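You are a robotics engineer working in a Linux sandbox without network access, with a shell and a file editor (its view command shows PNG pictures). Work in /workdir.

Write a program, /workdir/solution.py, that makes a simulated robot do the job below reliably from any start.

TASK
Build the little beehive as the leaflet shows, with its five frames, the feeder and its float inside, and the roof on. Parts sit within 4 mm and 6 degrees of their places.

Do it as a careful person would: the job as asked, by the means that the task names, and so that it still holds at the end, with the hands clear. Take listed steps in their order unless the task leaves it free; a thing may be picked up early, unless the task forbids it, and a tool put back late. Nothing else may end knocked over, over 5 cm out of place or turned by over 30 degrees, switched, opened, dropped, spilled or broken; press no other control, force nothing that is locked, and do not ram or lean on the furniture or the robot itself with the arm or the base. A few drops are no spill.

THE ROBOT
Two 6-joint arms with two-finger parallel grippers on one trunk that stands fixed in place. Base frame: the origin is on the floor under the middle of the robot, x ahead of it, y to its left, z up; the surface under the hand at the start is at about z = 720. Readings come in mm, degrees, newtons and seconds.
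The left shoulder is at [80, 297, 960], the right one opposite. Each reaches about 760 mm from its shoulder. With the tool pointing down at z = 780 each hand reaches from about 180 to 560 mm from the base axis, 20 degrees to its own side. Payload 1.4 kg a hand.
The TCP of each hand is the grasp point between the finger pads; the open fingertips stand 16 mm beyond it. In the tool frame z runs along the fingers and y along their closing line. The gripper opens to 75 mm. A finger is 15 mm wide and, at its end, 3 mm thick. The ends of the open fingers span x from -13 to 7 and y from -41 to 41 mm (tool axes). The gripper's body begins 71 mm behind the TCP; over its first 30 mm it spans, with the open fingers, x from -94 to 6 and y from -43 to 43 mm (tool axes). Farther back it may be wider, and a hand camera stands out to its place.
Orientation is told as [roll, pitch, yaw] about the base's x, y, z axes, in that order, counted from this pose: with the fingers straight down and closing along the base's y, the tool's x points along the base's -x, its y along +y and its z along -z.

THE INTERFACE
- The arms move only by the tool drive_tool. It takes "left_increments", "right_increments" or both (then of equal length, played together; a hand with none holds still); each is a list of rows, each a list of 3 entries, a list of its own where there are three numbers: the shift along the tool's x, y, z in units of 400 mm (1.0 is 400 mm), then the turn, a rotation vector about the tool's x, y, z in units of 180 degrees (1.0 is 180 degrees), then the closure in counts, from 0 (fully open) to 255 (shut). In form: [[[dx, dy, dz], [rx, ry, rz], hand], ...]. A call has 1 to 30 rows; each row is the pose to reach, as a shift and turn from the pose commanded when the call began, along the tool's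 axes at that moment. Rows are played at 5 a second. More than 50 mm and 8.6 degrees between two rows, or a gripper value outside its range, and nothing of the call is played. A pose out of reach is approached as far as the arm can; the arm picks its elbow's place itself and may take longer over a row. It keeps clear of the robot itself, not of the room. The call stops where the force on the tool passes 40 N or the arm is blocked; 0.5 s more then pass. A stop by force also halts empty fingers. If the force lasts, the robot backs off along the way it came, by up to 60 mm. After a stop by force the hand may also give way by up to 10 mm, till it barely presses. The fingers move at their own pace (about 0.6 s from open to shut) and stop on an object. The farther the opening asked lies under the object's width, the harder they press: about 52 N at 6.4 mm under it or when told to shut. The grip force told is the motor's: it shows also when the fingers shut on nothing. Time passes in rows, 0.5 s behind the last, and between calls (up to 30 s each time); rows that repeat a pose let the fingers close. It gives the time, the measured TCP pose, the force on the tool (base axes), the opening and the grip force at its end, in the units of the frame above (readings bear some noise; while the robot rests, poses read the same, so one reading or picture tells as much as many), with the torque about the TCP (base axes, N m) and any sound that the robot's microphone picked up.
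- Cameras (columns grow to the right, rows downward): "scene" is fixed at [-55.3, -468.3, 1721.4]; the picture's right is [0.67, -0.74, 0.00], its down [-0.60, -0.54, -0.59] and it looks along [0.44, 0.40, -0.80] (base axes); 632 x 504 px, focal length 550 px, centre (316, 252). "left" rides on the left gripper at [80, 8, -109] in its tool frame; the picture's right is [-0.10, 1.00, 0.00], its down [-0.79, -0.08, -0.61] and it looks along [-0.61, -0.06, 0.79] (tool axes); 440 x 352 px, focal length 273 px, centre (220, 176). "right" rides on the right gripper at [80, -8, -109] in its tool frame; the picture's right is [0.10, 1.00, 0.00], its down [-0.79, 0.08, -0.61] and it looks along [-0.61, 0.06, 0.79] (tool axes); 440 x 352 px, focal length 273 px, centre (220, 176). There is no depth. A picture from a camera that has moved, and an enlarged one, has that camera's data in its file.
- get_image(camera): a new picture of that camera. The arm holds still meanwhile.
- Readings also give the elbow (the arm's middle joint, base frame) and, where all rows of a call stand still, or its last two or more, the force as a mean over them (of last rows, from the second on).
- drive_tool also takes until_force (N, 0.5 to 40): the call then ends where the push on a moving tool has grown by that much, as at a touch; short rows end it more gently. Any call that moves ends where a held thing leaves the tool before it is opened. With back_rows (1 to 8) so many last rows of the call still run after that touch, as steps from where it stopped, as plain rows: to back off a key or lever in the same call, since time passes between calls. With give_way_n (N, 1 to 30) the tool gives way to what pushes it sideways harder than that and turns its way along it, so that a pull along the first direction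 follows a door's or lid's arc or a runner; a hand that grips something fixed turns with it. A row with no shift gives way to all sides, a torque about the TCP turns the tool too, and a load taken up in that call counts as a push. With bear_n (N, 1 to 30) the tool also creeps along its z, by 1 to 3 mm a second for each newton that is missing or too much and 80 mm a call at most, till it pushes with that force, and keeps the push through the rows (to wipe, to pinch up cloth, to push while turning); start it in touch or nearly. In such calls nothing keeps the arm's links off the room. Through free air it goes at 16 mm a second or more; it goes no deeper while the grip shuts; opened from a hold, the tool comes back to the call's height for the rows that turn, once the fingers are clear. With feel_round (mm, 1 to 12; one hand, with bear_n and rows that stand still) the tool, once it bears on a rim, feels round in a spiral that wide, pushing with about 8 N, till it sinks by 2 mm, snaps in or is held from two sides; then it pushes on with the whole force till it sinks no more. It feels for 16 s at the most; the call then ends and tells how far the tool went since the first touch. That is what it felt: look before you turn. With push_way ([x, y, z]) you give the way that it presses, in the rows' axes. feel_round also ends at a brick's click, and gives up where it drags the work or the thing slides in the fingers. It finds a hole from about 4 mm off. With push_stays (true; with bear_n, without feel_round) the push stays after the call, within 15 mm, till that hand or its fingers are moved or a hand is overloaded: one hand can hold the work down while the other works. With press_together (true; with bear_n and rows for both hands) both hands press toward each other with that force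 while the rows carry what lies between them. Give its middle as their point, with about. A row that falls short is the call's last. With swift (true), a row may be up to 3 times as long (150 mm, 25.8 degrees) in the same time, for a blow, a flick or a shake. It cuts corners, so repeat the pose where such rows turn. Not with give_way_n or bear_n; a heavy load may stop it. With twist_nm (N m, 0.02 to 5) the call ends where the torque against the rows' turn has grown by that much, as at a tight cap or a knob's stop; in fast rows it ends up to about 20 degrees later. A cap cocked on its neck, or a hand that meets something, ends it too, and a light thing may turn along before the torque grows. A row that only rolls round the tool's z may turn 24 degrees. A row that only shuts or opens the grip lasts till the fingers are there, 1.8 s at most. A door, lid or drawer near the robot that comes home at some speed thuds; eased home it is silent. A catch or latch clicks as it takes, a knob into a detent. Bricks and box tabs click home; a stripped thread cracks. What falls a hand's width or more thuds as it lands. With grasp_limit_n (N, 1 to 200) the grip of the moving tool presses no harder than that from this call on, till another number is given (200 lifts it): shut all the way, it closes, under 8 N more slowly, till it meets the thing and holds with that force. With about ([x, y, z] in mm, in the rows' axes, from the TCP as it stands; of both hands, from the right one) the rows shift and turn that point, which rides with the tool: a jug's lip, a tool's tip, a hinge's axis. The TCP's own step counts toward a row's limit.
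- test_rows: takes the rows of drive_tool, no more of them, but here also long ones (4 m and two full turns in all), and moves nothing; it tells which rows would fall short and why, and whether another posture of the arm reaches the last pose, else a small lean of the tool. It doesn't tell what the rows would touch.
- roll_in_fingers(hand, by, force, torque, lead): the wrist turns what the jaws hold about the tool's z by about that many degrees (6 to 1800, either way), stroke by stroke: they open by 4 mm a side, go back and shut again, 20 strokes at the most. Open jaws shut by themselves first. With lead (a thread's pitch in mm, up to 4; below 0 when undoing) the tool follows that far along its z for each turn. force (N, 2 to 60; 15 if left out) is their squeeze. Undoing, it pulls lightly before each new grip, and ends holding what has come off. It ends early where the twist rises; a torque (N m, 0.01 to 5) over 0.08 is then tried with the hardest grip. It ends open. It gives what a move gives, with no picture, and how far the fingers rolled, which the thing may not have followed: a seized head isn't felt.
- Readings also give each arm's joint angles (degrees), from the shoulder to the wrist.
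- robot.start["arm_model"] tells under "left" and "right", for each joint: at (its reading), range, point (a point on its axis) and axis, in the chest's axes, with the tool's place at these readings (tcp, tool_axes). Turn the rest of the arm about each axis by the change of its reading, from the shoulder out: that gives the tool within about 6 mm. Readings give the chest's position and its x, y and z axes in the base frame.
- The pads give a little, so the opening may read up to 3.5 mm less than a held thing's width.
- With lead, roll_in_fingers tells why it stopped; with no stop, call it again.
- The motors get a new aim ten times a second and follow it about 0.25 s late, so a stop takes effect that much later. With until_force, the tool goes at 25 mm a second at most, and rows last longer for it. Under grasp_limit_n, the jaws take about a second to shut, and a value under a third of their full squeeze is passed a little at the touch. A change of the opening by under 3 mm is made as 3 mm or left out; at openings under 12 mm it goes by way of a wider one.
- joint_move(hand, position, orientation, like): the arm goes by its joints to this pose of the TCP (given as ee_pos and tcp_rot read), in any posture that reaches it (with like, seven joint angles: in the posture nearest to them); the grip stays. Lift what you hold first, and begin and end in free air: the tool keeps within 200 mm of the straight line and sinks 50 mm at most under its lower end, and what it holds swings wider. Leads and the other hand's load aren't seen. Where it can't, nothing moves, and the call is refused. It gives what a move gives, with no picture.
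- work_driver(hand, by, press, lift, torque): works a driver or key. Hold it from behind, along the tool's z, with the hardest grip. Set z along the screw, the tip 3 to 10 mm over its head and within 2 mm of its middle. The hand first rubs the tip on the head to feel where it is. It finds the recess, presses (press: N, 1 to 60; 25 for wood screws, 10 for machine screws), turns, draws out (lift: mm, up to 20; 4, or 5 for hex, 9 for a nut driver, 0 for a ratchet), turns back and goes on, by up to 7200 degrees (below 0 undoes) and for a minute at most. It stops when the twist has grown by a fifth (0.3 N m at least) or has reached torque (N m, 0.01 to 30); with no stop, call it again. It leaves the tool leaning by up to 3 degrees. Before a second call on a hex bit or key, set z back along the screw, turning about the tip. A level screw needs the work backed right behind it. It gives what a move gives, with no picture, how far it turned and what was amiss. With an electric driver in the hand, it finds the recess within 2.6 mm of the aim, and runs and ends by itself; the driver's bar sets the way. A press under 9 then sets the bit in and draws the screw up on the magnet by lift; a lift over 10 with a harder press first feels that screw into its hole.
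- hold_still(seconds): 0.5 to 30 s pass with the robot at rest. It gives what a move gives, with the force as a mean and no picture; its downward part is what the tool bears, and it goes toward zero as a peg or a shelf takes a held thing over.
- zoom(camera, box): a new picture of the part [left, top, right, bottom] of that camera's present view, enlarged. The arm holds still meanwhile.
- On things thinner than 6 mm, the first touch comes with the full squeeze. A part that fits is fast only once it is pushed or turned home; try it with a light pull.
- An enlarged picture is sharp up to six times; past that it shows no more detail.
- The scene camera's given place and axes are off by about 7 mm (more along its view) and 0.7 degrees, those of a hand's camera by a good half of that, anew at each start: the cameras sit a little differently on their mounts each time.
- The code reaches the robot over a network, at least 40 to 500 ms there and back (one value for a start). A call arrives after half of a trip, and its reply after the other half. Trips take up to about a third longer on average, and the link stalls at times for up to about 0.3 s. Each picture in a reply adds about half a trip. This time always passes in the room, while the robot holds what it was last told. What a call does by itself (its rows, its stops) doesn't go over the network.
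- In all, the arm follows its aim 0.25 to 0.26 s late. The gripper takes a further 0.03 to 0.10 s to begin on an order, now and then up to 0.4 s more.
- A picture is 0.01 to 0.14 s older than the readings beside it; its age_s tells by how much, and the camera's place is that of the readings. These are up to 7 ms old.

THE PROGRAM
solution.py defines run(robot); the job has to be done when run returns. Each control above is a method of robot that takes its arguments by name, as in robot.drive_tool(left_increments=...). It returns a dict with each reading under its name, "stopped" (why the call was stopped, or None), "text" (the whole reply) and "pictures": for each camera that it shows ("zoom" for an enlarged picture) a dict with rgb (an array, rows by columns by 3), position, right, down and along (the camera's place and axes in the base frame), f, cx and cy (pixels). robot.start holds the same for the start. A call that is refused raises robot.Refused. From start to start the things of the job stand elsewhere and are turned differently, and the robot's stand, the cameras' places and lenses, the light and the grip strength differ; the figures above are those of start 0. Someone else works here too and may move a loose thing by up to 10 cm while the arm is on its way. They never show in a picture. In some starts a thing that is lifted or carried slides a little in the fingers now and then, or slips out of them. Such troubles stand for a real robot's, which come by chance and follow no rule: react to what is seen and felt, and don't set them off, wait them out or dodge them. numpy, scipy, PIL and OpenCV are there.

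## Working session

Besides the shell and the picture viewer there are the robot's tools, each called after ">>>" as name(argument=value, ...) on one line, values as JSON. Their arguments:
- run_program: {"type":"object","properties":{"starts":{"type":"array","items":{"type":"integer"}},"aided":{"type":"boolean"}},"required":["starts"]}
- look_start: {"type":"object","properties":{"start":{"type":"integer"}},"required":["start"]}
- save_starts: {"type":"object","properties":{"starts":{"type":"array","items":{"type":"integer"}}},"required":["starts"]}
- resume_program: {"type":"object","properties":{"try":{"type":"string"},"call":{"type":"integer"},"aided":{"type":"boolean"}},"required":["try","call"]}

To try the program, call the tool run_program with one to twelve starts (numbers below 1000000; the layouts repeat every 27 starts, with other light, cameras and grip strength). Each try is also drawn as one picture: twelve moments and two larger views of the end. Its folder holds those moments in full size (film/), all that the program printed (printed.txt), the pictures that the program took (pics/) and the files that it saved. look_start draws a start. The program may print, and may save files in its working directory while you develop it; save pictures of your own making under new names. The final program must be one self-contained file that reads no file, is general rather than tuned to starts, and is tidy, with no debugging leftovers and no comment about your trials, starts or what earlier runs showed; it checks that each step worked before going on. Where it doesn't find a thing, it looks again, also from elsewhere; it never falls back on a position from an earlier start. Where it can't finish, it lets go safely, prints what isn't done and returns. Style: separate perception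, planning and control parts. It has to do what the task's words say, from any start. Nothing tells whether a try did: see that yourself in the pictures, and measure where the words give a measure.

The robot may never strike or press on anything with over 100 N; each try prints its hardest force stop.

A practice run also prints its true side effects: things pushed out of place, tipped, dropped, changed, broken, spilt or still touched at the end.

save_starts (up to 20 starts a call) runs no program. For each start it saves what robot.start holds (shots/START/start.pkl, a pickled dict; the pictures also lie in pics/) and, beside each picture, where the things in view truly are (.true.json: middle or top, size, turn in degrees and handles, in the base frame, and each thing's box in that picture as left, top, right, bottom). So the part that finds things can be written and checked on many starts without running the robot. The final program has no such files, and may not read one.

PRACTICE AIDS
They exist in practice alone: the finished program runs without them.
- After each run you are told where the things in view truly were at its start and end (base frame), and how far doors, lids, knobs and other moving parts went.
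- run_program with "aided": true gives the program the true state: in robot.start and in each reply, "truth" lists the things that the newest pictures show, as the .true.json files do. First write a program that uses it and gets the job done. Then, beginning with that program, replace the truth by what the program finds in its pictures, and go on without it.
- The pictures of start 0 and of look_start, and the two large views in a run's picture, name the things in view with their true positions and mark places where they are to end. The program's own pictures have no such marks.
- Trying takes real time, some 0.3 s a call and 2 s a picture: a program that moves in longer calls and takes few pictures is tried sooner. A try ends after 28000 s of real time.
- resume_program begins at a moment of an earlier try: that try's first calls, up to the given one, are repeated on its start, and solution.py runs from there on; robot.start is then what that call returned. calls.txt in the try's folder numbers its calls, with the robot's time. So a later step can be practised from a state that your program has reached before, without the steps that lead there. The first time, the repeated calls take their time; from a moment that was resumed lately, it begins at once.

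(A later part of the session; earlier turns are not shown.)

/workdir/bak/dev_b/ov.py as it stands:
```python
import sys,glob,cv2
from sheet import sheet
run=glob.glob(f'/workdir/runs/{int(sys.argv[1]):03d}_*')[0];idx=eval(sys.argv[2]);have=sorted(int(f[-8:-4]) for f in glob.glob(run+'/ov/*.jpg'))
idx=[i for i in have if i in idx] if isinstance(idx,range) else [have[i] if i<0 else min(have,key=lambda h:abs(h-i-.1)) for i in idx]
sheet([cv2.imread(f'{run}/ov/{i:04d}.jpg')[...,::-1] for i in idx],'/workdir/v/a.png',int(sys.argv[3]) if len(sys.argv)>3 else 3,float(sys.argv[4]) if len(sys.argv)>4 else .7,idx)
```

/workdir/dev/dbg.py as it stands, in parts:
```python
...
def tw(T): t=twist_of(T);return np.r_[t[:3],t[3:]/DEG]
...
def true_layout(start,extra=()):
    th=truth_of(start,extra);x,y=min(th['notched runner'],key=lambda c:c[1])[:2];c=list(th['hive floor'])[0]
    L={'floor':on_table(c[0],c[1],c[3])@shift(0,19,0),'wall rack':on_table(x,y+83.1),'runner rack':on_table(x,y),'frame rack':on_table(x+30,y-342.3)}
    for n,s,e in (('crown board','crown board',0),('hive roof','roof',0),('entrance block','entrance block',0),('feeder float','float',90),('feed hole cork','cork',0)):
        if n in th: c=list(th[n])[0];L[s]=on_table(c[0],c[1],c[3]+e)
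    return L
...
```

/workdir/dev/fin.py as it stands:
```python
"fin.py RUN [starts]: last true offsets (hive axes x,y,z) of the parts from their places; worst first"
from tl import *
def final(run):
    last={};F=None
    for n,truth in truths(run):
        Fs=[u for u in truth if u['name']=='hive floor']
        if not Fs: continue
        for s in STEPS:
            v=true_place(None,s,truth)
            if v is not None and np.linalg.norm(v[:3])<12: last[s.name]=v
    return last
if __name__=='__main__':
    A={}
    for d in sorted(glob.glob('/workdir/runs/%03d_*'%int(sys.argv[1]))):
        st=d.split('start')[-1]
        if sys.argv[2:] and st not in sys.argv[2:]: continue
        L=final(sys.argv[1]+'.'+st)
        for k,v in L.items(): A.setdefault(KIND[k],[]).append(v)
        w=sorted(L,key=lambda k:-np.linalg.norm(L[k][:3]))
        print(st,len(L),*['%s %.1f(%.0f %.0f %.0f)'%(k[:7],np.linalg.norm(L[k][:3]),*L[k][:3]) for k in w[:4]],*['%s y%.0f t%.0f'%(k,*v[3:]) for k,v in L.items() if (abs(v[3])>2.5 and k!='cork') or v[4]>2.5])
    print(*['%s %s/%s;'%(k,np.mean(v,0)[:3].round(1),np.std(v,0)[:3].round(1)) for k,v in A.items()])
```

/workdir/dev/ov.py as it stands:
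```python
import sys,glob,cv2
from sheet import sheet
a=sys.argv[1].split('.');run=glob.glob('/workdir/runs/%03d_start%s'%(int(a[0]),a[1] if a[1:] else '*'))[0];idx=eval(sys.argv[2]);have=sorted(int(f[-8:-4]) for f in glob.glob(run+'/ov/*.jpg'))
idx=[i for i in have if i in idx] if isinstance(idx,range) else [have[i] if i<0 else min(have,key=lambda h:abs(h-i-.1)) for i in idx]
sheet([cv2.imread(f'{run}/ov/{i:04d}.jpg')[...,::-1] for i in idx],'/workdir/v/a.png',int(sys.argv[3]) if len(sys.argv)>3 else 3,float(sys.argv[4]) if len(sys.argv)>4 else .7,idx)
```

>>> run_program(starts=[216,217,218,219,168,170,172,193,194,196,198,202], aided=true)

```text
start 216: the program ran to its end; ended at 1194 s after 851 calls; force stops 0; side effects: none; picture: runs/050_start216/film.png
truly, at the start (base frame, mm): hive floor middle [484.0, 206.0, 785.0], turned 179.0 degrees; hive end wall middle [475.0, 580.0, 785.0], turned -90.0 degrees; hive end wall middle [475.0, 543.0, 785.0], turned -90.0 degrees; hive front wall middle [475.0, 499.0, 785.0], turned 0.0 degrees; hive back wall middle [475.0, 446.0, 785.0], turned 0.0 degrees; notched runner middle [475.0, 403.0, 743.0], turned 0.0 degrees; notched runner middle [475.0, 370.0, 743.0], turned 0.0 degrees; comb frame middle [505.0, 28.0, 774.0], turned -90.0 degrees; comb frame middle [505.0, -12.0, 774.0], turned -90.0 degrees; comb frame middle [505.0, -52.0, 774.0], turned -90.0 degrees; comb frame middle [505.0, -92.0, 774.0], turned -90.0 degrees; comb frame middle [505.0, -132.0, 774.0], turned -90.0 degrees; syrup feeder middle [505.0, -172.0, 774.0], turned -90.0 degrees; feeder float middle [348.0, -11.0, 726.0], turned -3.0 degrees; entrance block middle [309.0, 352.0, 735.0], turned -97.0 degrees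; crown board middle [557.0, 755.0, 734.0], turned 158.0 degrees
truly, at the end (base frame, mm): hive floor middle [341.0, 176.0, 785.0], turned -152.0 degrees; hive end wall middle [256.0, 109.0, 792.0], turned -152.0 degrees; hive front wall middle [318.0, 221.0, 792.0], turned 28.0 degrees; hive back wall middle [383.0, 99.0, 792.0], turned -152.0 degrees; crown board middle [350.0, 159.0, 859.0], turned 28.0 degrees; feed hole cork middle [350.0, 159.0, 858.0], turned -151.0 degrees; hive roof middle [350.0, 159.0, 867.0], turned -152.0 degrees
698 the float has been moved
done

start 217: the program ran to its end; ended at 1136 s after 836 calls; force stops 0; side effects: none; picture: runs/050_start217/film.png
truly, at the start (base frame, mm): hive floor middle [475.0, 43.0, 785.0], turned -81.0 degrees; hive end wall middle [525.0, 430.0, 785.0], turned -90.0 degrees; hive end wall middle [525.0, 393.0, 785.0], turned -90.0 degrees; hive front wall middle [525.0, 349.0, 785.0], turned 0.0 degrees; hive back wall middle [525.0, 296.0, 785.0], turned 0.0 degrees; notched runner middle [525.0, 253.0, 743.0], turned 0.0 degrees; notched runner middle [525.0, 220.0, 743.0], turned 0.0 degrees; comb frame middle [555.0, -122.0, 774.0], turned -90.0 degrees; comb frame middle [555.0, -162.0, 774.0], turned -90.0 degrees; comb frame middle [555.0, -202.0, 774.0], turned -90.0 degrees; comb frame middle [555.0, -242.0, 774.0], turned -90.0 degrees; comb frame middle [555.0, -282.0, 774.0], turned -90.0 degrees; syrup feeder middle [555.0, -322.0, 774.0], turned -90.0 degrees; feeder float middle [355.0, -189.0, 726.0], turned -141.0 degrees; entrance block middle [338.0, 241.0, 735.0], turned 118.0 degrees; crown board middle [493.0, 624.0, 734.0], turned -132.0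 degrees
truly, at the end (base frame, mm): hive floor middle [420.0, 48.0, 785.0], turned 180.0 degrees; hive back wall middle [419.0, -41.0, 792.0], turned 180.0 degrees; comb frame middle [435.0, 28.0, 794.0], turned 0.0 degrees; crown board middle [420.0, 29.0, 859.0], turned -180.0 degrees; hive roof middle [421.0, 29.0, 867.0], turned 0.0 degrees
done

start 218: the program ran to its end; ended at 1129 s after 836 calls; force stops 0; side effects: none; picture: runs/050_start218/film.png
truly, at the start (base frame, mm): hive floor middle [441.0, 184.0, 785.0], turned 97.0 degrees; hive end wall middle [475.0, 580.0, 785.0], turned -90.0 degrees; hive end wall middle [475.0, 543.0, 785.0], turned -90.0 degrees; hive front wall middle [475.0, 499.0, 785.0], turned 0.0 degrees; hive back wall middle [475.0, 446.0, 785.0], turned 0.0 degrees; notched runner middle [475.0, 403.0, 743.0], turned 0.0 degrees; notched runner middle [475.0, 370.0, 743.0], turned 0.0 degrees; comb frame middle [505.0, 28.0, 774.0], turned -90.0 degrees; comb frame middle [505.0, -12.0, 774.0], turned -90.0 degrees; comb frame middle [505.0, -52.0, 774.0], turned -90.0 degrees; comb frame middle [505.0, -92.0, 774.0], turned -90.0 degrees; comb frame middle [505.0, -132.0, 774.0], turned -90.0 degrees; syrup feeder middle [505.0, -172.0, 774.0], turned -90.0 degrees; feeder float middle [290.0, -266.0, 726.0], turned 158.0 degrees; entrance block middle [291.0, 599.0, 735.0], turned 76.0 degrees; crown board middle [513.0, 765.0, 734.0], turned 152.0 degrees
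truly, at the end (base frame, mm): hive floor middle [338.0, 178.0, 785.0], turned -143.0 degrees; hive end wall middle [265.0, 98.0, 792.0], turned -143.0 degrees; hive back wall middle [392.0, 107.0, 792.0], turned -143.0 degrees; crown board middle [350.0, 162.0, 859.0], turned 37.0 degrees; feed hole cork middle [351.0, 161.0, 858.0], turned 24.0 degrees; hive roof middle [350.0, 162.0, 867.0], turned 37.0 degrees
340 the runner 1 has slipped out of the fingers
done

start 219: the program ran to its end; ended at 1100 s after 806 calls; force stops 0; side effects: none; picture: runs/050_start219/film.png
truly, at the start (base frame, mm): hive floor middle [409.0, 161.0, 785.0], turned 170.0 degrees; hive end wall middle [425.0, 530.0, 785.0], turned -90.0 degrees; hive end wall middle [425.0, 493.0, 785.0], turned -90.0 degrees; hive front wall middle [425.0, 449.0, 785.0], turned 0.0 degrees; hive back wall middle [425.0, 396.0, 785.0], turned 0.0 degrees; notched runner middle [425.0, 353.0, 743.0], turned 0.0 degrees; notched runner middle [425.0, 320.0, 743.0], turned 0.0 degrees; comb frame middle [455.0, -22.0, 774.0], turned -90.0 degrees; comb frame middle [455.0, -62.0, 774.0], turned -90.0 degrees; comb frame middle [455.0, -102.0, 774.0], turned -90.0 degrees; comb frame middle [455.0, -142.0, 774.0], turned -90.0 degrees; comb frame middle [455.0, -182.0, 774.0], turned -90.0 degrees; syrup feeder middle [455.0, -222.0, 774.0], turned -90.0 degrees; feeder float middle [277.0, -261.0, 726.0], turned 108.0 degrees; entrance block middle [230.0, 275.0, 735.0], turned 112.0 degrees; crown board middle [573.0, 744.0, 734.0], turned -155.0 degrees
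truly, at the end (base frame, mm): hive floor middle [336.0, 118.0, 785.0], turned -150.0 degrees; hive end wall middle [254.0, 48.0, 792.0], turned -150.0 degrees; hive front wall middle [312.0, 162.0, 792.0], turned 30.0 degrees; hive back wall middle [382.0, 42.0, 792.0], turned -150.0 degrees; crown board middle [346.0, 101.0, 859.0], turned -150.0 degrees; feed hole cork middle [346.0, 101.0, 858.0], turned -35.0 degrees; hive roof middle [347.0, 102.0, 867.0], turned 30.0 degrees
641 the fingers didn't shut on the float
done

start 168: the program ran to its end; ended at 990 s after 767 calls; force stops 0; side effects: none; picture: runs/050_start168/film.png
truly, at the start (base frame, mm): hive floor middle [373.0, 181.0, 785.0], turned -91.0 degrees; hive end wall middle [375.0, 580.0, 785.0], turned -90.0 degrees; hive end wall middle [375.0, 543.0, 785.0], turned -90.0 degrees; hive front wall middle [375.0, 500.0, 785.0], turned 0.0 degrees; hive back wall middle [375.0, 447.0, 785.0], turned 0.0 degrees; notched runner middle [375.0, 403.0, 743.0], turned 0.0 degrees; notched runner middle [375.0, 370.0, 743.0], turned 0.0 degrees; comb frame middle [405.0, 28.0, 774.0], turned -90.0 degrees; comb frame middle [405.0, -12.0, 774.0], turned -90.0 degrees; comb frame middle [405.0, -52.0, 774.0], turned -90.0 degrees; comb frame middle [405.0, -92.0, 774.0], turned -90.0 degrees; comb frame middle [405.0, -132.0, 774.0], turned -90.0 degrees; syrup feeder middle [405.0, -172.0, 774.0], turned -90.0 degrees; crown board middle [370.0, 747.0, 734.0], turned 31.0 degrees; hive roof middle [413.0, -360.0, 754.0], turned 36.0 degrees; leaflet middle [665.0, 208.0, 853.0], turned -81.0 degrees
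truly, at the end (base frame, mm): hive floor middle [320.0, 219.0, 785.0], turned -142.0 degrees; hive front wall middle [290.0, 259.0, 792.0], turned 38.0 degrees; entrance block middle [278.0, 272.0, 750.0], turned -142.0 degrees; hive roof middle [334.0, 204.0, 867.0], turned 38.0 degrees
530 the frame 5 has slipped out of the fingers
done

start 170: the program ran to its end; ended at 1213 s after 808 calls; force stops 0; side effects: none; picture: runs/050_start170/film.png
truly, at the start (base frame, mm): hive floor middle [400.0, 49.0, 785.0], turned -100.0 degrees; hive end wall middle [375.0, 430.0, 785.0], turned -90.0 degrees; hive end wall middle [375.0, 393.0, 785.0], turned -90.0 degrees; hive front wall middle [375.0, 349.0, 785.0], turned 0.0 degrees; hive back wall middle [375.0, 296.0, 785.0], turned 0.0 degrees; notched runner middle [375.0, 253.0, 743.0], turned 0.0 degrees; notched runner middle [375.0, 220.0, 743.0], turned 0.0 degrees; comb frame middle [405.0, -122.0, 774.0], turned -90.0 degrees; comb frame middle [405.0, -162.0, 774.0], turned -90.0 degrees; comb frame middle [405.0, -202.0, 774.0], turned -90.0 degrees; comb frame middle [405.0, -242.0, 774.0], turned -90.0 degrees; comb frame middle [405.0, -282.0, 774.0], turned -90.0 degrees; syrup feeder middle [405.0, -322.0, 774.0], turned -90.0 degrees; feeder float middle [215.0, -296.0, 726.0], turned -119.0 degrees; crown board middle [373.0, 632.0, 734.0], turned 35.0 degrees; hive roof middle [261.0, -518.0, 754.0], turned 100.0 degrees
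truly, at the end (base frame, mm): hive floor middle [389.0, 50.0, 785.0], turned -100.0 degrees; hive end wall middle [428.0, 150.0, 792.0], turned -100.0 degrees; hive front wall middle [339.0, 60.0, 792.0], turned 80.0 degrees; entrance block middle [322.0, 62.0, 750.0], turned 80.0 degrees; crown board middle [408.0, 46.0, 859.0], turned -100.0 degrees; feed hole cork middle [407.0, 46.0, 858.0], turned 107.0 degrees; hive roof middle [407.0, 47.0, 867.0], turned -100.0 degrees
done

start 172: the program ran to its end; ended at 1144 s after 768 calls; force stops 0; side effects: none; picture: runs/050_start172/film.png
truly, at the start (base frame, mm): hive floor middle [520.0, 43.0, 785.0], turned -83.0 degrees; hive end wall middle [525.0, 430.0, 785.0], turned -90.0 degrees; hive end wall middle [525.0, 393.0, 785.0], turned -90.0 degrees; hive front wall middle [525.0, 349.0, 785.0], turned 0.0 degrees; hive back wall middle [525.0, 296.0, 785.0], turned 0.0 degrees; notched runner middle [525.0, 253.0, 743.0], turned 0.0 degrees; notched runner middle [525.0, 220.0, 743.0], turned 0.0 degrees; comb frame middle [555.0, -122.0, 774.0], turned -90.0 degrees; comb frame middle [555.0, -162.0, 774.0], turned -90.0 degrees; comb frame middle [555.0, -202.0, 774.0], turned -90.0 degrees; comb frame middle [555.0, -242.0, 774.0], turned -90.0 degrees; comb frame middle [555.0, -282.0, 774.0], turned -90.0 degrees; syrup feeder middle [555.0, -322.0, 774.0], turned -90.0 degrees; feeder float middle [335.0, -220.0, 726.0], turned -25.0 degrees; entrance block middle [321.0, 324.0, 735.0], turned 87.0 degrees; crown board middle [456.0, 598.0, 734.0], turned 8.0 degrees
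truly, at the end (base frame, mm): hive floor middle [402.0, 25.0, 785.0], turned -173.0 degrees; hive front wall middle [397.0, 75.0, 792.0], turned 7.0 degrees; hive back wall middle [416.0, -62.0, 792.0], turned -173.0 degrees; crown board middle [405.0, 5.0, 859.0], turned -173.0 degrees; feed hole cork middle [406.0, 4.0, 858.0], turned 80.0 degrees; hive roof middle [405.0, 6.0, 867.0], turned 7.0 degrees
done

start 193: the program crashed; ended at 256 s after 108 calls; force stops 0; side effects: none; picture: runs/050_start193/film.png
truly, at the start (base frame, mm): hive floor middle [420.0, 146.0, 785.0], turned -95.0 degrees; hive end wall middle [425.0, 530.0, 785.0], turned -90.0 degrees; hive end wall middle [425.0, 493.0, 785.0], turned -90.0 degrees; hive front wall middle [425.0, 450.0, 785.0], turned 0.0 degrees; hive back wall middle [425.0, 397.0, 785.0], turned 0.0 degrees; notched runner middle [425.0, 353.0, 743.0], turned 0.0 degrees; notched runner middle [425.0, 320.0, 743.0], turned 0.0 degrees; comb frame middle [455.0, -22.0, 774.0], turned -90.0 degrees; comb frame middle [455.0, -62.0, 774.0], turned -90.0 degrees; comb frame middle [455.0, -102.0, 774.0], turned -90.0 degrees; comb frame middle [455.0, -142.0, 774.0], turned -90.0 degrees; comb frame middle [455.0, -182.0, 774.0], turned -90.0 degrees; syrup feeder middle [455.0, -222.0, 774.0], turned -90.0 degrees; feeder float middle [279.0, -66.0, 726.0], turned 123.0 degrees; entrance block middle [241.0, 377.0, 735.0], turned -153.0 degrees; crown board middle [478.0, 719.0, 734.0], turned 161.0 degrees
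truly, at the end (base frame, mm): hive floor middle [420.0, 146.0, 785.0], turned -95.0 degrees; hive end wall middle [425.0, 530.0, 785.0], turned -90.0 degrees; hive end wall middle [425.0, 493.0, 785.0], turned -90.0 degrees; hive front wall middle [425.0, 450.0, 785.0], turned 0.0 degrees; hive back wall middle [425.0, 397.0, 785.0], turned 0.0 degrees; notched runner middle [425.0, 353.0, 743.0], turned 0.0 degrees; notched runner middle [425.0, 320.0, 743.0], turned 0.0 degrees; comb frame middle [455.0, -22.0, 774.0], turned -90.0 degrees; comb frame middle [455.0, -62.0, 774.0], turned -90.0 degrees; comb frame middle [455.0, -102.0, 774.0], turned -90.0 degrees; comb frame middle [455.0, -142.0, 774.0], turned -90.0 degrees; comb frame middle [455.0, -182.0, 774.0], turned -90.0 degrees; syrup feeder middle [455.0, -222.0, 774.0], turned -90.0 degrees; feeder float middle [279.0, -66.0, 726.0], turned 123.0 degrees; entrance block middle [241.0, 377.0, 735.0], turned -153.0 degrees; crown board middle [478.0, 719.0, 734.0], turned 161.0 degrees
Traceback (most recent call last):
  File "solution.py", line 3, in run
    def run(robot): main(robot,first=cork_first)
                    ~~~~^^^^^^^^^^^^^^^^^^^^^^^^
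  File "/workdir/dev/lab.py", line 103, in main
    B=begin(robot,resume)
  File "/workdir/dev/lab.py", line 98, in begin
    B=Builder(Logged(robot));ROBOT[0]=B.eyes.robot;save(B,'start');B.scout.survey()
                                                                   ~~~~~~~~~~~~~~^^
  File "/workdir/src/ma_scout.py", line 97, in survey
    self.locate([things[name] for name in stage])
    ~~~~~~~~~~~^^^^^^^^^^^^^^^^^^^^^^^^^^^^^^^^^^
  File "/workdir/src/ma_scout.py", line 91, in locate
    raise Lost("can't find: " + ", ".join(thing.name for thing in unsure))
m9_hand.Lost: can't find: cork

start 194: the program ran to its end; ended at 1101 s after 708 calls; force stops 0; side effects: hv float is still touched; picture: runs/050_start194/film.png
truly, at the start (base frame, mm): hive floor middle [293.0, 14.0, 785.0], turned -86.0 degrees; hive end wall middle [375.0, 380.0, 785.0], turned -90.0 degrees; hive end wall middle [375.0, 343.0, 785.0], turned -90.0 degrees; hive front wall middle [375.0, 299.0, 785.0], turned 0.0 degrees; hive back wall middle [375.0, 246.0, 785.0], turned 0.0 degrees; comb frame middle [405.0, -172.0, 774.0], turned -90.0 degrees; comb frame middle [405.0, -212.0, 774.0], turned -90.0 degrees; comb frame middle [405.0, -252.0, 774.0], turned -90.0 degrees; comb frame middle [405.0, -292.0, 774.0], turned -90.0 degrees; comb frame middle [405.0, -332.0, 774.0], turned -90.0 degrees; syrup feeder middle [405.0, -372.0, 774.0], turned -90.0 degrees; feeder float middle [247.0, -292.0, 726.0], turned -180.0 degrees; entrance block middle [193.0, 360.0, 735.0], turned -31.0 degrees; crown board middle [442.0, 559.0, 734.0], turned -117.0 degrees; feed hole cork middle [489.0, -77.0, 732.0], turned -171.0 degrees; hive roof middle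 [446.0, -584.0, 754.0], turned -170.0 degrees
truly, at the end (base frame, mm): hive floor middle [323.0, 15.0, 785.0], turned -165.0 degrees; hive end wall middle [431.0, 23.0, 792.0], turned -165.0 degrees; hive front wall middle [311.0, 63.0, 792.0], turned 15.0 degrees; hive back wall middle [347.0, -70.0, 792.0], turned -165.0 degrees; notched runner middle [345.0, -65.0, 828.0], turned 15.0 degrees; comb frame middle [401.0, 16.0, 794.0], turned 15.0 degrees; comb frame middle [372.0, 8.0, 794.0], turned 15.0 degrees; comb frame middle [343.0, 1.0, 794.0], turned 15.0 degrees; comb frame middle [315.0, -7.0, 794.0], turned 15.0 degrees; comb frame middle [286.0, -15.0, 794.0], turned 15.0 degrees; feeder float middle [167.0, -289.0, 860.0], turned -180.0 degrees; crown board middle [442.0, 559.0, 734.0], turned -117.0 degrees; feed hole cork middle [299.0, -449.0, 732.0], turned -83.0 degrees; hive roof middle [446.0, -584.0, 754.0], turned -170.0 degrees
677 the float has caught on something
683 the float has caught on something
689 the float has caught on something
691 the right hand didn't get where it was sent: it fell short
693 the right hand didn't get where it was sent: it fell short
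695 the right hand didn't get where it was sent: it fell short
697 the right hand didn't get where it was sent: it fell short
699 the right hand didn't get where it was sent: it fell short
701 the right hand didn't get where it was sent: it fell short
703 the right hand didn't get where it was sent: it fell short
705 the right hand didn't get where it was sent: it fell short
705 FAILED float Trouble("the float isn't in its place")

start 196: the program ran to its end; ended at 1135 s after 841 calls; force stops 0; side effects: none; picture: runs/050_start196/film.png
truly, at the start (base frame, mm): hive floor middle [465.0, -10.0, 785.0], turned 178.0 degrees; hive end wall middle [475.0, 380.0, 785.0], turned -90.0 degrees; hive end wall middle [475.0, 343.0, 785.0], turned -90.0 degrees; hive front wall middle [475.0, 299.0, 785.0], turned 0.0 degrees; hive back wall middle [475.0, 246.0, 785.0], turned 0.0 degrees; notched runner middle [475.0, 203.0, 743.0], turned 0.0 degrees; notched runner middle [475.0, 170.0, 743.0], turned 0.0 degrees; comb frame middle [505.0, -172.0, 774.0], turned -90.0 degrees; comb frame middle [505.0, -212.0, 774.0], turned -90.0 degrees; comb frame middle [505.0, -252.0, 774.0], turned -90.0 degrees; comb frame middle [505.0, -292.0, 774.0], turned -90.0 degrees; comb frame middle [505.0, -332.0, 774.0], turned -90.0 degrees; syrup feeder middle [505.0, -372.0, 774.0], turned -90.0 degrees; feeder float middle [285.0, 4.0, 726.0], turned -7.0 degrees; entrance block middle [296.0, 374.0, 735.0], turned 107.0 degrees; crown board middle [500.0, 566.0, 734.0], turned -52.0 degrees
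truly, at the end (base frame, mm): hive floor middle [327.0, 19.0, 785.0], turned -171.0 degrees; hive back wall middle [340.0, -69.0, 792.0], turned -171.0 degrees; comb frame middle [315.0, -3.0, 794.0], turned 7.0 degrees; crown board middle [330.0, -1.0, 859.0], turned -171.0 degrees; hive roof middle [330.0, 0.0, 867.0], turned -171.0 degrees
62 the float has been moved
69 the float has been moved
done

start 198: the program ran to its end; ended at 1022 s after 769 calls; force stops 0; side effects: none; picture: runs/050_start198/film.png
truly, at the start (base frame, mm): hive floor middle [514.0, 162.0, 785.0], turned 105.0 degrees; hive end wall middle [475.0, 530.0, 785.0], turned -90.0 degrees; hive end wall middle [475.0, 493.0, 785.0], turned -90.0 degrees; hive front wall middle [475.0, 450.0, 785.0], turned 0.0 degrees; hive back wall middle [475.0, 397.0, 785.0], turned 0.0 degrees; notched runner middle [475.0, 353.0, 743.0], turned 0.0 degrees; notched runner middle [475.0, 320.0, 743.0], turned 0.0 degrees; comb frame middle [505.0, -22.0, 774.0], turned -90.0 degrees; comb frame middle [505.0, -62.0, 774.0], turned -90.0 degrees; comb frame middle [505.0, -102.0, 774.0], turned -90.0 degrees; comb frame middle [505.0, -142.0, 774.0], turned -90.0 degrees; comb frame middle [505.0, -182.0, 774.0], turned -90.0 degrees; syrup feeder middle [505.0, -222.0, 774.0], turned -90.0 degrees; feeder float middle [333.0, 31.0, 726.0], turned -28.0 degrees; entrance block middle [321.0, 479.0, 735.0], turned -152.0 degrees; crown board middle [414.0, 715.0, 734.0], turned 37.0 degrees
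truly, at the end (base frame, mm): hive floor middle [370.0, 140.0, 785.0], turned -95.0 degrees; hive end wall middle [381.0, 33.0, 792.0], turned -95.0 degrees; entrance block middle [302.0, 146.0, 750.0], turned 85.0 degrees; crown board middle [387.0, 139.0, 859.0], turned 85.0 degrees; feed hole cork middle [387.0, 139.0, 858.0], turned 117.0 degrees; hive roof middle [388.0, 138.0, 867.0], turned 85.0 degrees
done

start 202: the program ran to its end; ended at 1229 s after 806 calls; force stops 0; side effects: none; picture: runs/050_start202/film.png
truly, at the start (base frame, mm): hive floor middle [353.0, 139.0, 785.0], turned -88.0 degrees; hive end wall middle [375.0, 530.0, 785.0], turned -90.0 degrees; hive end wall middle [375.0, 493.0, 785.0], turned -90.0 degrees; hive front wall middle [375.0, 449.0, 785.0], turned 0.0 degrees; hive back wall middle [375.0, 396.0, 785.0], turned 0.0 degrees; notched runner middle [375.0, 353.0, 743.0], turned 0.0 degrees; notched runner middle [375.0, 320.0, 743.0], turned 0.0 degrees; comb frame middle [405.0, -22.0, 774.0], turned -90.0 degrees; comb frame middle [405.0, -62.0, 774.0], turned -90.0 degrees; comb frame middle [405.0, -102.0, 774.0], turned -90.0 degrees; comb frame middle [405.0, -142.0, 774.0], turned -90.0 degrees; comb frame middle [405.0, -182.0, 774.0], turned -90.0 degrees; syrup feeder middle [405.0, -222.0, 774.0], turned -90.0 degrees; feeder float middle [262.0, -97.0, 726.0], turned -138.0 degrees; entrance block middle [205.0, 145.0, 735.0], turned 99.0 degrees; crown board middle [331.0, 718.0, 734.0], turned 96.0 degrees
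truly, at the end (base frame, mm): hive floor middle [378.0, 143.0, 785.0], turned -98.0 degrees; hive end wall middle [412.0, 245.0, 792.0], turned -97.0 degrees; hive front wall middle [328.0, 149.0, 792.0], turned 82.0 degrees; entrance block middle [310.0, 151.0, 750.0], turned -98.0 degrees; crown board middle [397.0, 140.0, 859.0], turned 82.0 degrees; feed hole cork middle [396.0, 139.0, 858.0], turned 67.0 degrees; hive roof middle [396.0, 141.0, 867.0], turned -97.0 degrees
93 the floor has been moved
278 the entrance block didn't show where the right hand was to take it
289 the entrance block didn't show where the right hand was to take it
done
```

```bash
cd /workdir/dev; export OMP_NUM_THREADS=1; python3 fin.py 50; for s in 216 217 218 219; do echo == $s; grep "NOTE\|turn\|PRINT" ../runs/050_start$s/log.txt | cut -c1-160; python3 tl.py 50.$s "cork" 50 200 base; done
```

```text
168 17 roof 2.3(-2 1 0) float 1.8(-2 -0 -0) entranc 1.8(0 2 0) frame 5 1.8(-1 1 0)
170 16 end wal 2.2(1 2 -0) end wal 1.4(0 -1 -0) frame 1 1.3(0 1 0) entranc 1.3(-0 1 0)
172 15 back wa 3.4(-3 -1 -0) runner  3.3(-3 -1 0) frame 1 3.1(-2 -3 0) frame 3 2.8(-2 -2 0)
193 0
194 13 entranc 2.2(-0 2 0) frame 4 1.6(-2 0 0) frame 5 1.6(-1 0 0) front w 1.5(-1 1 -0)
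196 15 runner  2.1(-2 1 0) runner  2.1(2 -1 0) end wal 2.0(1 2 -0) feeder 1.6(-0 -2 0)
198 15 crown b 2.2(-0 -2 0) end wal 1.4(-1 1 -0) frame 3 1.4(1 -0 0) runner  1.3(1 -1 0) runner 1 y0 t3
202 16 end wal 2.2(1 2 -0) frame 4 1.9(1 1 0) entranc 1.8(2 1 0) cork 1.7(1 -1 0)
216 16 frame 5 2.2(-2 -1 0) frame 3 2.0(-2 0 0) feeder 1.7(-2 -0 0) runner  1.7(-2 -0 0)
217 15 end wal 2.1(0 -2 -0) end wal 2.0(1 2 -0) entranc 1.7(1 1 0) frame 4 1.2(0 -1 0)
218 16 cork 2.4(-0 2 0) entranc 2.2(-1 2 0) frame 5 2.0(-2 -0 0) feeder 2.0(-2 -0 0)
219 16 frame 1 2.5(-2 1 0) frame 5 2.5(-2 -1 0) back wa 1.8(-2 -0 -0) frame 3 1.8(-2 -0 0)
end wall [ 0.2  0.6 -0.2]/[0.5 1.1 0. ]; back wall [-0.5 -0.5 -0.2]/[1.2 0.5 0. ]; front wall [-0.6  0.5 -0.2]/[0.7 0.5 0. ]; entrance block [0.2 1.2 0.3]/[0.7 0.5 0. ]; runner [-0.4 -0.1  0.1]/[1.1 0.7 0. ]; frame [-0.6  0.1  0.3]/[0.9 0.9 0. ]; feeder [-0.8 -0.5  0.2]/[0.9 0.5 0. ]; float [-0.2  0.  -0. ]/[0.6 0.7 0. ]; crown board [-0.   0.4  0.3]/[0.4 1.  0. ]; cork [0.3 0.5 0.5]/[0.7 1.1 0. ]; roof [-1.8  1.3  0.5]/[0. 0. 0.];
== 216
50 NOTE topple cork left
71 turn cork right 288 17.0 17.0 36.0 289.7 -150.0 720.0 0.0 0.0 123.5
82 NOTE trouble Missed("the fingers didn't shut on the cork")
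88 turn cork right 290 17.0 17.0 36.0 289.4 -150.0 720.0 0.0 0.0 -65.3
107 turn cork right 342 17.0 17.0 24.0 289.2 -200.0 720.0 0.0 0.0 -86.8
127 NOTE after cork 17.0 17.0 24.0 289.1 -201.9 720.0 0.0 -0.0 0.7 []
691 NOTE seek float
698 PRINT the float has been moved
50.216
== 217
51 NOTE topple cork None
51 NOTE topple cork right
70 turn cork right 297 17.0 17.0 36.0 336.6 -325.0 720.0 0.0 0.0 94.6
88 turn cork right 63 17.0 17.0 24.0 411.5 -300.0 720.0 0.0 0.0 -50.7
107 NOTE after cork 17.0 17.0 24.0 411.2 -300.1 720.0 0.0 -0.0 0.1 []
50.217
== 218
59 NOTE topple cork left
89 NOTE after cork 17.0 17.0 24.0 300.1 -88.6 720.0 0.0 -0.0 2.2 []
340 PRINT the runner 1 has slipped out of the fingers
344 NOTE refound runner 1 runner rack 0.0 0.4 7.8 -0.6 -0.0 0.1
50.218 51:(278 20 732 y-81 t0) 78:(298 -91 732 y-10 t0)
== 219
47 NOTE topple cork None
47 NOTE topple cork left
67 turn cork right 90 17.0 17.0 36.0 288.0 -150.0 720.0 0.0 0.0 122.3
87 turn cork right 72 17.0 17.0 24.0 288.0 -100.0 720.0 0.0 0.0 102.1
107 NOTE after cork 17.0 17.0 24.0 287.3 -101.5 720.0 0.0 -0.0 1.9 []
641 PRINT the fingers didn't shut on the float
50.219
```

```bash
cd /workdir/dev; export OMP_NUM_THREADS=1; cat ../runs/050_start193/log.txt | cut -c1-200 | head -20; python3 tl.py 50.193 cork 0 200 base; grep -n cork ../runs/050_start193/looks.txt | head; sed -n '/== float/,$p' ../runs/050_start194/log.txt | cut -c1-220 | head -50; awk '$1>=655 && $1<=695' ../runs/050_start194/looks.txt | cut -c1-170
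```

```text
0 == start t=0
9 front 70.6 37.4
50.193
26:26 right camera 273 runner rack:0.83/11 runner 1:0.72/17 runner 2:0.81/14 frame rack:0.88/60 frame 1:0.63/38 frame 2:0.74/11 frame 3:0.56/40 frame 4:0.65/106 frame 5:0.66/66 feeder:0.68/41 floor:0.78/136 float:0.62/35 cork:0.27/14
28:28 right camera 273 frame rack:0.86/41 frame 1:0.60/48 frame 2:0.65/60 frame 3:0.64/43 frame 4:0.76/20 feeder:0.66/7 floor:0.76/64 roof:0.70/40 float:0.70/24 cork:0.02/23
40:40 right camera 273 frame rack:0.87/42 frame 1:0.63/58 frame 2:0.61/58 frame 3:0.61/40 frame 4:0.78/18 feeder:0.59/25 floor:0.74/71 roof:0.71/44 entrance block:0.51/6 float:0.71/25 cork:0.00/23
92:92 right camera 273 frame rack:0.85/41 frame 1:0.61/52 frame 2:0.63/58 frame 3:0.61/42 frame 4:0.72/16 feeder:0.63/20 floor:0.72/64 roof:0.70/44 entrance block:0.61/7 float:0.76/25 cork:0.03/25
102:102 right camera 273 frame rack:0.84/42 frame 1:0.64/55 frame 2:0.64/59 frame 3:0.63/43 frame 4:0.73/17 feeder:0.62/13 floor:0.75/66 roof:0.70/45 entrance block:0.51/7 float:0.74/25 cork:0.01/23
657 == float t=1988
657 plan float right 3
664 reach float 1.0 0.1 0.0 -0.3 0.3 -0.1
667 in hand 10.8 1.2 0.0 -0.6 -0.0 0.0 0.1
671 moved float 16 0.52/43 -> 0.79/97
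675 moved float 1 0.08/109 -> 0.54/112
676 !!  ["right hand out of reach, approached as far as the arm can: row 4 (row 4: the arm would meet the robot's body; short by 5.0 mm and 0.0 degrees)"]
677 PRINT the float has caught on something
682 !!  ["right hand out of reach, approached as far as the arm can: row 2 (row 2: the arm would meet the robot's body; short by 7.0 mm and 0.0 degrees)"]
683 PRINT the float has caught on something
688 !!  ["right hand out of reach, approached as far as the arm can: row 2 (row 2: the arm would meet the robot's body; short by 5.0 mm and 0.0 degrees)"]
689 PRINT the float has caught on something
690 !!  ["right hand out of reach, approached as far as the arm can: row 9 (row 9: the arm would meet the robot's body; short by 35.0 mm and 0.0 degrees)"]
691 !!  ["right hand out of reach, approached as far as the arm can: row 1 (row 1: the arm would meet the robot's body; short by 24.0 mm and 0.0 degrees)"]
691 PRINT the right hand didn't get where it was sent: it fell short
692 !!  ["right hand out of reach, approached as far as the arm can: row 1 (row 1: the arm would meet the robot's body; short by 44.0 mm and 0.0 degrees)"]
693 !!  ["right hand out of reach, approached as far as the arm can: row 1 (row 1: the arm would meet the robot's body; short by 43.0 mm and 0.0 degrees)"]
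693 PRINT the right hand didn't get where it was sent: it fell short
694 !!  ["right hand out of reach, approached as far as the arm can: row 1 (row 1: the arm would meet the robot's body; short by 44.0 mm and 0.0 degrees)"]
695 !!  ["right hand out of reach, approached as far as the arm can: row 1 (row 1: the arm would meet the robot's body; short by 43.0 mm and 0.0 degrees)"]
695 PRINT the right hand didn't get where it was sent: it fell short
696 !!  ["right hand out of reach, approached as far as the arm can: row 1 (row 1: the arm would meet the robot's body; short by 44.0 mm and 0.0 degrees)"]
697 !!  ["right hand out of reach, approached as far as the arm can: row 1 (row 1: the arm would meet the robot's body; short by 44.0 mm and 0.0 degrees)"]
697 PRINT the right hand didn't get where it was sent: it fell short
698 !!  ["right hand out of reach, approached as far as the arm can: row 1 (row 1: the arm would meet the robot's body; short by 42.0 mm and 0.0 degrees)"]
699 !!  ["right hand out of reach, approached as far as the arm can: row 1 (row 1: the arm would meet the robot's body; short by 46.0 mm and 0.0 degrees)"]
699 PRINT the right hand didn't get where it was sent: it fell short
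700 !!  ["right hand out of reach, approached as far as the arm can: row 1 (row 1: the arm would meet the robot's body; short by 44.0 mm and 0.0 degrees)"]
701 !!  ["right hand out of reach, approached as far as the arm can: row 1 (row 1: the arm would meet the robot's body; short by 43.0 mm and 0.0 degrees)"]
701 PRINT the right hand didn't get where it was sent: it fell short
702 !!  ["right hand out of reach, approached as far as the arm can: row 1 (row 1: the arm would meet the robot's body; short by 42.0 mm and 0.0 degrees)"]
703 !!  ["right hand out of reach, approached as far as the arm can: row 1 (row 1: the arm would meet the robot's body; short by 44.0 mm and 0.0 degrees)"]
703 PRINT the right hand didn't get where it was sent: it fell short
704 !!  ["right hand out of reach, approached as far as the arm can: row 1 (row 1: the arm would meet the robot's body; short by 44.0 mm and 0.0 degrees)"]
705 !!  ["right hand out of reach, approached as far as the arm can: row 1 (row 1: the arm would meet the robot's body; short by 44.0 mm and 0.0 degrees)"]
705 PRINT the right hand didn't get where it was sent: it fell short
705 Traceback (most recent call last):
  File "/workdir/dev/lab.py", line 110, in main
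    try: B.do(s)
         ~~~~^^^
  File "/workdir/src/mc_build.py", line 360, in do
    raise Trouble(f"the {step.name} isn't in its place")
m9_hand.Trouble: the float isn't in its place

705 == failed t=2213
655 right camera 273 wall rack:0.86/23 back wall:0.88/23 front wall:0.79/99 end wall 1:0.72/77 runner 1:0.76/52 runner 2:0.85/65 frame 1:0.88/21 frame 2:0.88/61 frame 3:0
656 left camera 704 back wall:0.90/27 front wall:0.89/76 end wall 1:0.91/100 runner 1:0.81/23 runner 2:0.82/55 frame rack:0.94/26 frame 2:0.84/18 frame 3:0.87/78 frame 4:
657 scene camera 2568 back wall:0.88/26 front wall:0.92/55 runner 1:0.90/9 runner 2:0.89/31 frame 1:0.89/106 frame 2:0.87/140 frame 3:0.86/162 frame 4:0.79/131 frame 5:0.
658 drive left 23 [173.0, 589.3, 1117.7] [0.6, 2.8, 2.9] 74.5  []
659 drive right 3 [252.8, -9.4, 887.3] [0.6, 0.6, -0.4] 31.3  []
660 drive right 14 [245.4, -279.1, 787.9] [-1.1, -0.6, 2.3] 31.3  []
661 right camera 273 frame rack:0.94/54 floor:0.90/9 float:0.89/63
662 drive right 2 [244.7, -279.6, 770.8] [-0.8, 0.4, 2.1] 31.3  []
663 drive right 5 [244.9, -280.0, 744.9] [0.4, 0.2, 1.8] 31.3  []
664 right camera 273 frame rack:0.93/58 float:0.89/75
665 drive right 3 [244.6, -279.9, 744.7] [-1.7, 0.0, 8.6] 10.8  []
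666 drive right 9 [245.6, -280.2, 784.2] [-0.4, 0.0, -1.7] 10.8  []
667 right camera 273 back wall:0.90/6 frame rack:0.94/62 float:0.91/42
668 drive right 14 [242.7, -0.8, 892.8] [-1.9, -4.7, 0.4] 10.8  []
669 drive right 2 [244.4, -0.5, 889.7] [-1.4, -0.6, -0.3] 10.8  []
670 right camera 273 wall rack:0.91/18 back wall:0.70/50 front wall:0.82/71 end wall 1:0.68/86 runner rack:0.60/19 runner 1:0.73/49 runner 2:0.76/56 frame 1:0.81/21 frame
671 scene camera 2604 back wall:0.38/77 end wall 2:0.93/18 runner 1:0.31/52 frame rack:0.16/10 frame 1:0.68/86 frame 2:0.08/58 floor:0.80/59
672 drive right 3 [159.5, -17.5, 908.6] [1.4, 4.2, -1.2] 10.8  []
673 drive right 1 [158.6, -19.5, 907.1] [0.9, 4.2, 0.4] 10.8  []
674 right camera 273 wall rack:0.82/16 back wall:0.70/27 front wall:0.79/57 end wall 1:0.71/107 runner rack:0.76/25 runner 1:0.77/11 runner 2:0.79/32 frame 4:0.89/72 fram
675 scene camera 2604 back wall:0.91/100 end wall 2:0.93/18 runner 1:0.89/59 frame rack:0.92/10 frame 1:0.88/84 frame 2:0.90/57 frame 3:0.92/21 floor:0.78/63
676 drive right 7 [160.9, -21.9, 879.9] [-0.2, 4.0, 5.4] 10.8  ["right hand out of reach, approached as far as the arm can: row 4 (row 4: the arm would meet the robot's b
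677 drive right 2 [161.5, -21.7, 896.4] [-1.2, -2.6, -1.3] 10.8  []
678 drive right 1 [161.0, -22.5, 891.1] [-1.0, 0.5, 0.9] 10.8  []
679 drive right 2 [160.6, -24.4, 887.2] [-0.6, 0.8, 1.5] 10.8  []
680 right camera 273 wall rack:0.80/13 back wall:0.62/18 front wall:0.82/57 end wall 1:0.72/110 runner rack:0.56/16 runner 1:0.77/25 runner 2:0.80/24 frame 4:0.89/26 fram
681 scene camera 2604 back wall:0.92/102 end wall 2:0.93/18 runner 1:0.87/60 frame rack:0.92/10 frame 1:0.89/82 frame 2:0.89/52 frame 3:0.93/19 floor:0.78/62
682 drive right 5 [161.2, -23.3, 879.3] [-1.4, 0.3, 4.6] 10.8  ["right hand out of reach, approached as far as the arm can: row 2 (row 2: the arm would meet the robot's b
683 drive right 2 [161.5, -23.5, 896.1] [0.2, 0.6, -1.4] 10.8  []
684 drive right 1 [162.3, -22.6, 891.8] [-0.9, -0.4, 1.6] 10.8  []
685 drive right 2 [160.8, -22.3, 887.5] [-0.1, -1.5, 1.0] 10.8  []
686 right camera 273 wall rack:0.79/16 back wall:0.71/19 front wall:0.76/49 end wall 1:0.71/111 runner rack:0.54/19 runner 1:0.74/16 runner 2:0.79/28 frame 4:0.85/31 fram
687 scene camera 2604 back wall:0.92/101 end wall 2:0.93/20 runner 1:0.87/59 frame rack:0.91/10 frame 1:0.87/87 frame 2:0.90/53 frame 3:0.93/19 floor:0.80/60
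688 drive right 6 [159.9, -21.6, 879.3] [0.0, -0.5, 5.5] 10.8  ["right hand out of reach, approached as far as the arm can: row 2 (row 2: the arm would meet the robot's b
689 drive right 1 [160.4, -21.9, 885.2] [0.1, 0.4, -1.6] 10.8  []
690 drive right 12 [159.4, -278.0, 898.4] [1.0, 0.5, 2.1] 10.8  ["right hand out of reach, approached as far as the arm can: row 9 (row 9: the arm would meet the robot's 
691 drive right 4 [163.9, -273.4, 878.7] [0.3, -0.6, 0.5] 10.8  ["right hand out of reach, approached as far as the arm can: row 1 (row 1: the arm would meet the robot's 
692 drive right 3 [163.8, -273.3, 878.6] [0.3, -0.7, 0.7] 10.8  ["right hand out of reach, approached as far as the arm can: row 1 (row 1: the arm would meet the robot's 
693 drive right 3 [163.8, -273.3, 878.6] [0.3, -0.9, 0.2] 10.8  ["right hand out of reach, approached as far as the arm can: row 1 (row 1: the arm would meet the robot's 
694 drive right 3 [163.8, -273.3, 878.6] [0.3, -1.0, 1.0] 10.8  ["right hand out of reach, approached as far as the arm can: row 1 (row 1: the arm would meet the robot's 
695 drive right 3 [163.7, -273.3, 878.6] [0.1, -1.4, 0.5] 10.8  ["right hand out of reach, approached as far as the arm can: row 1 (row 1: the arm would meet the robot's 
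```

```bash
cd /workdir/dev; export OMP_NUM_THREADS=1; python3 ov.py 50.193 "[26,28,40,92]" 2 1.2; python3 - <<'E'
from lab import *
print({k:tw(v).round() for k,v in true_layout(193).items() if k in SMALL})
E
```

```text
{'entrance block': array([ 241.,  377.,  720.,    0.,    0., -153.]), 'float': array([ 279.,  -66.,  720.,    0.,    0., -147.])}
```

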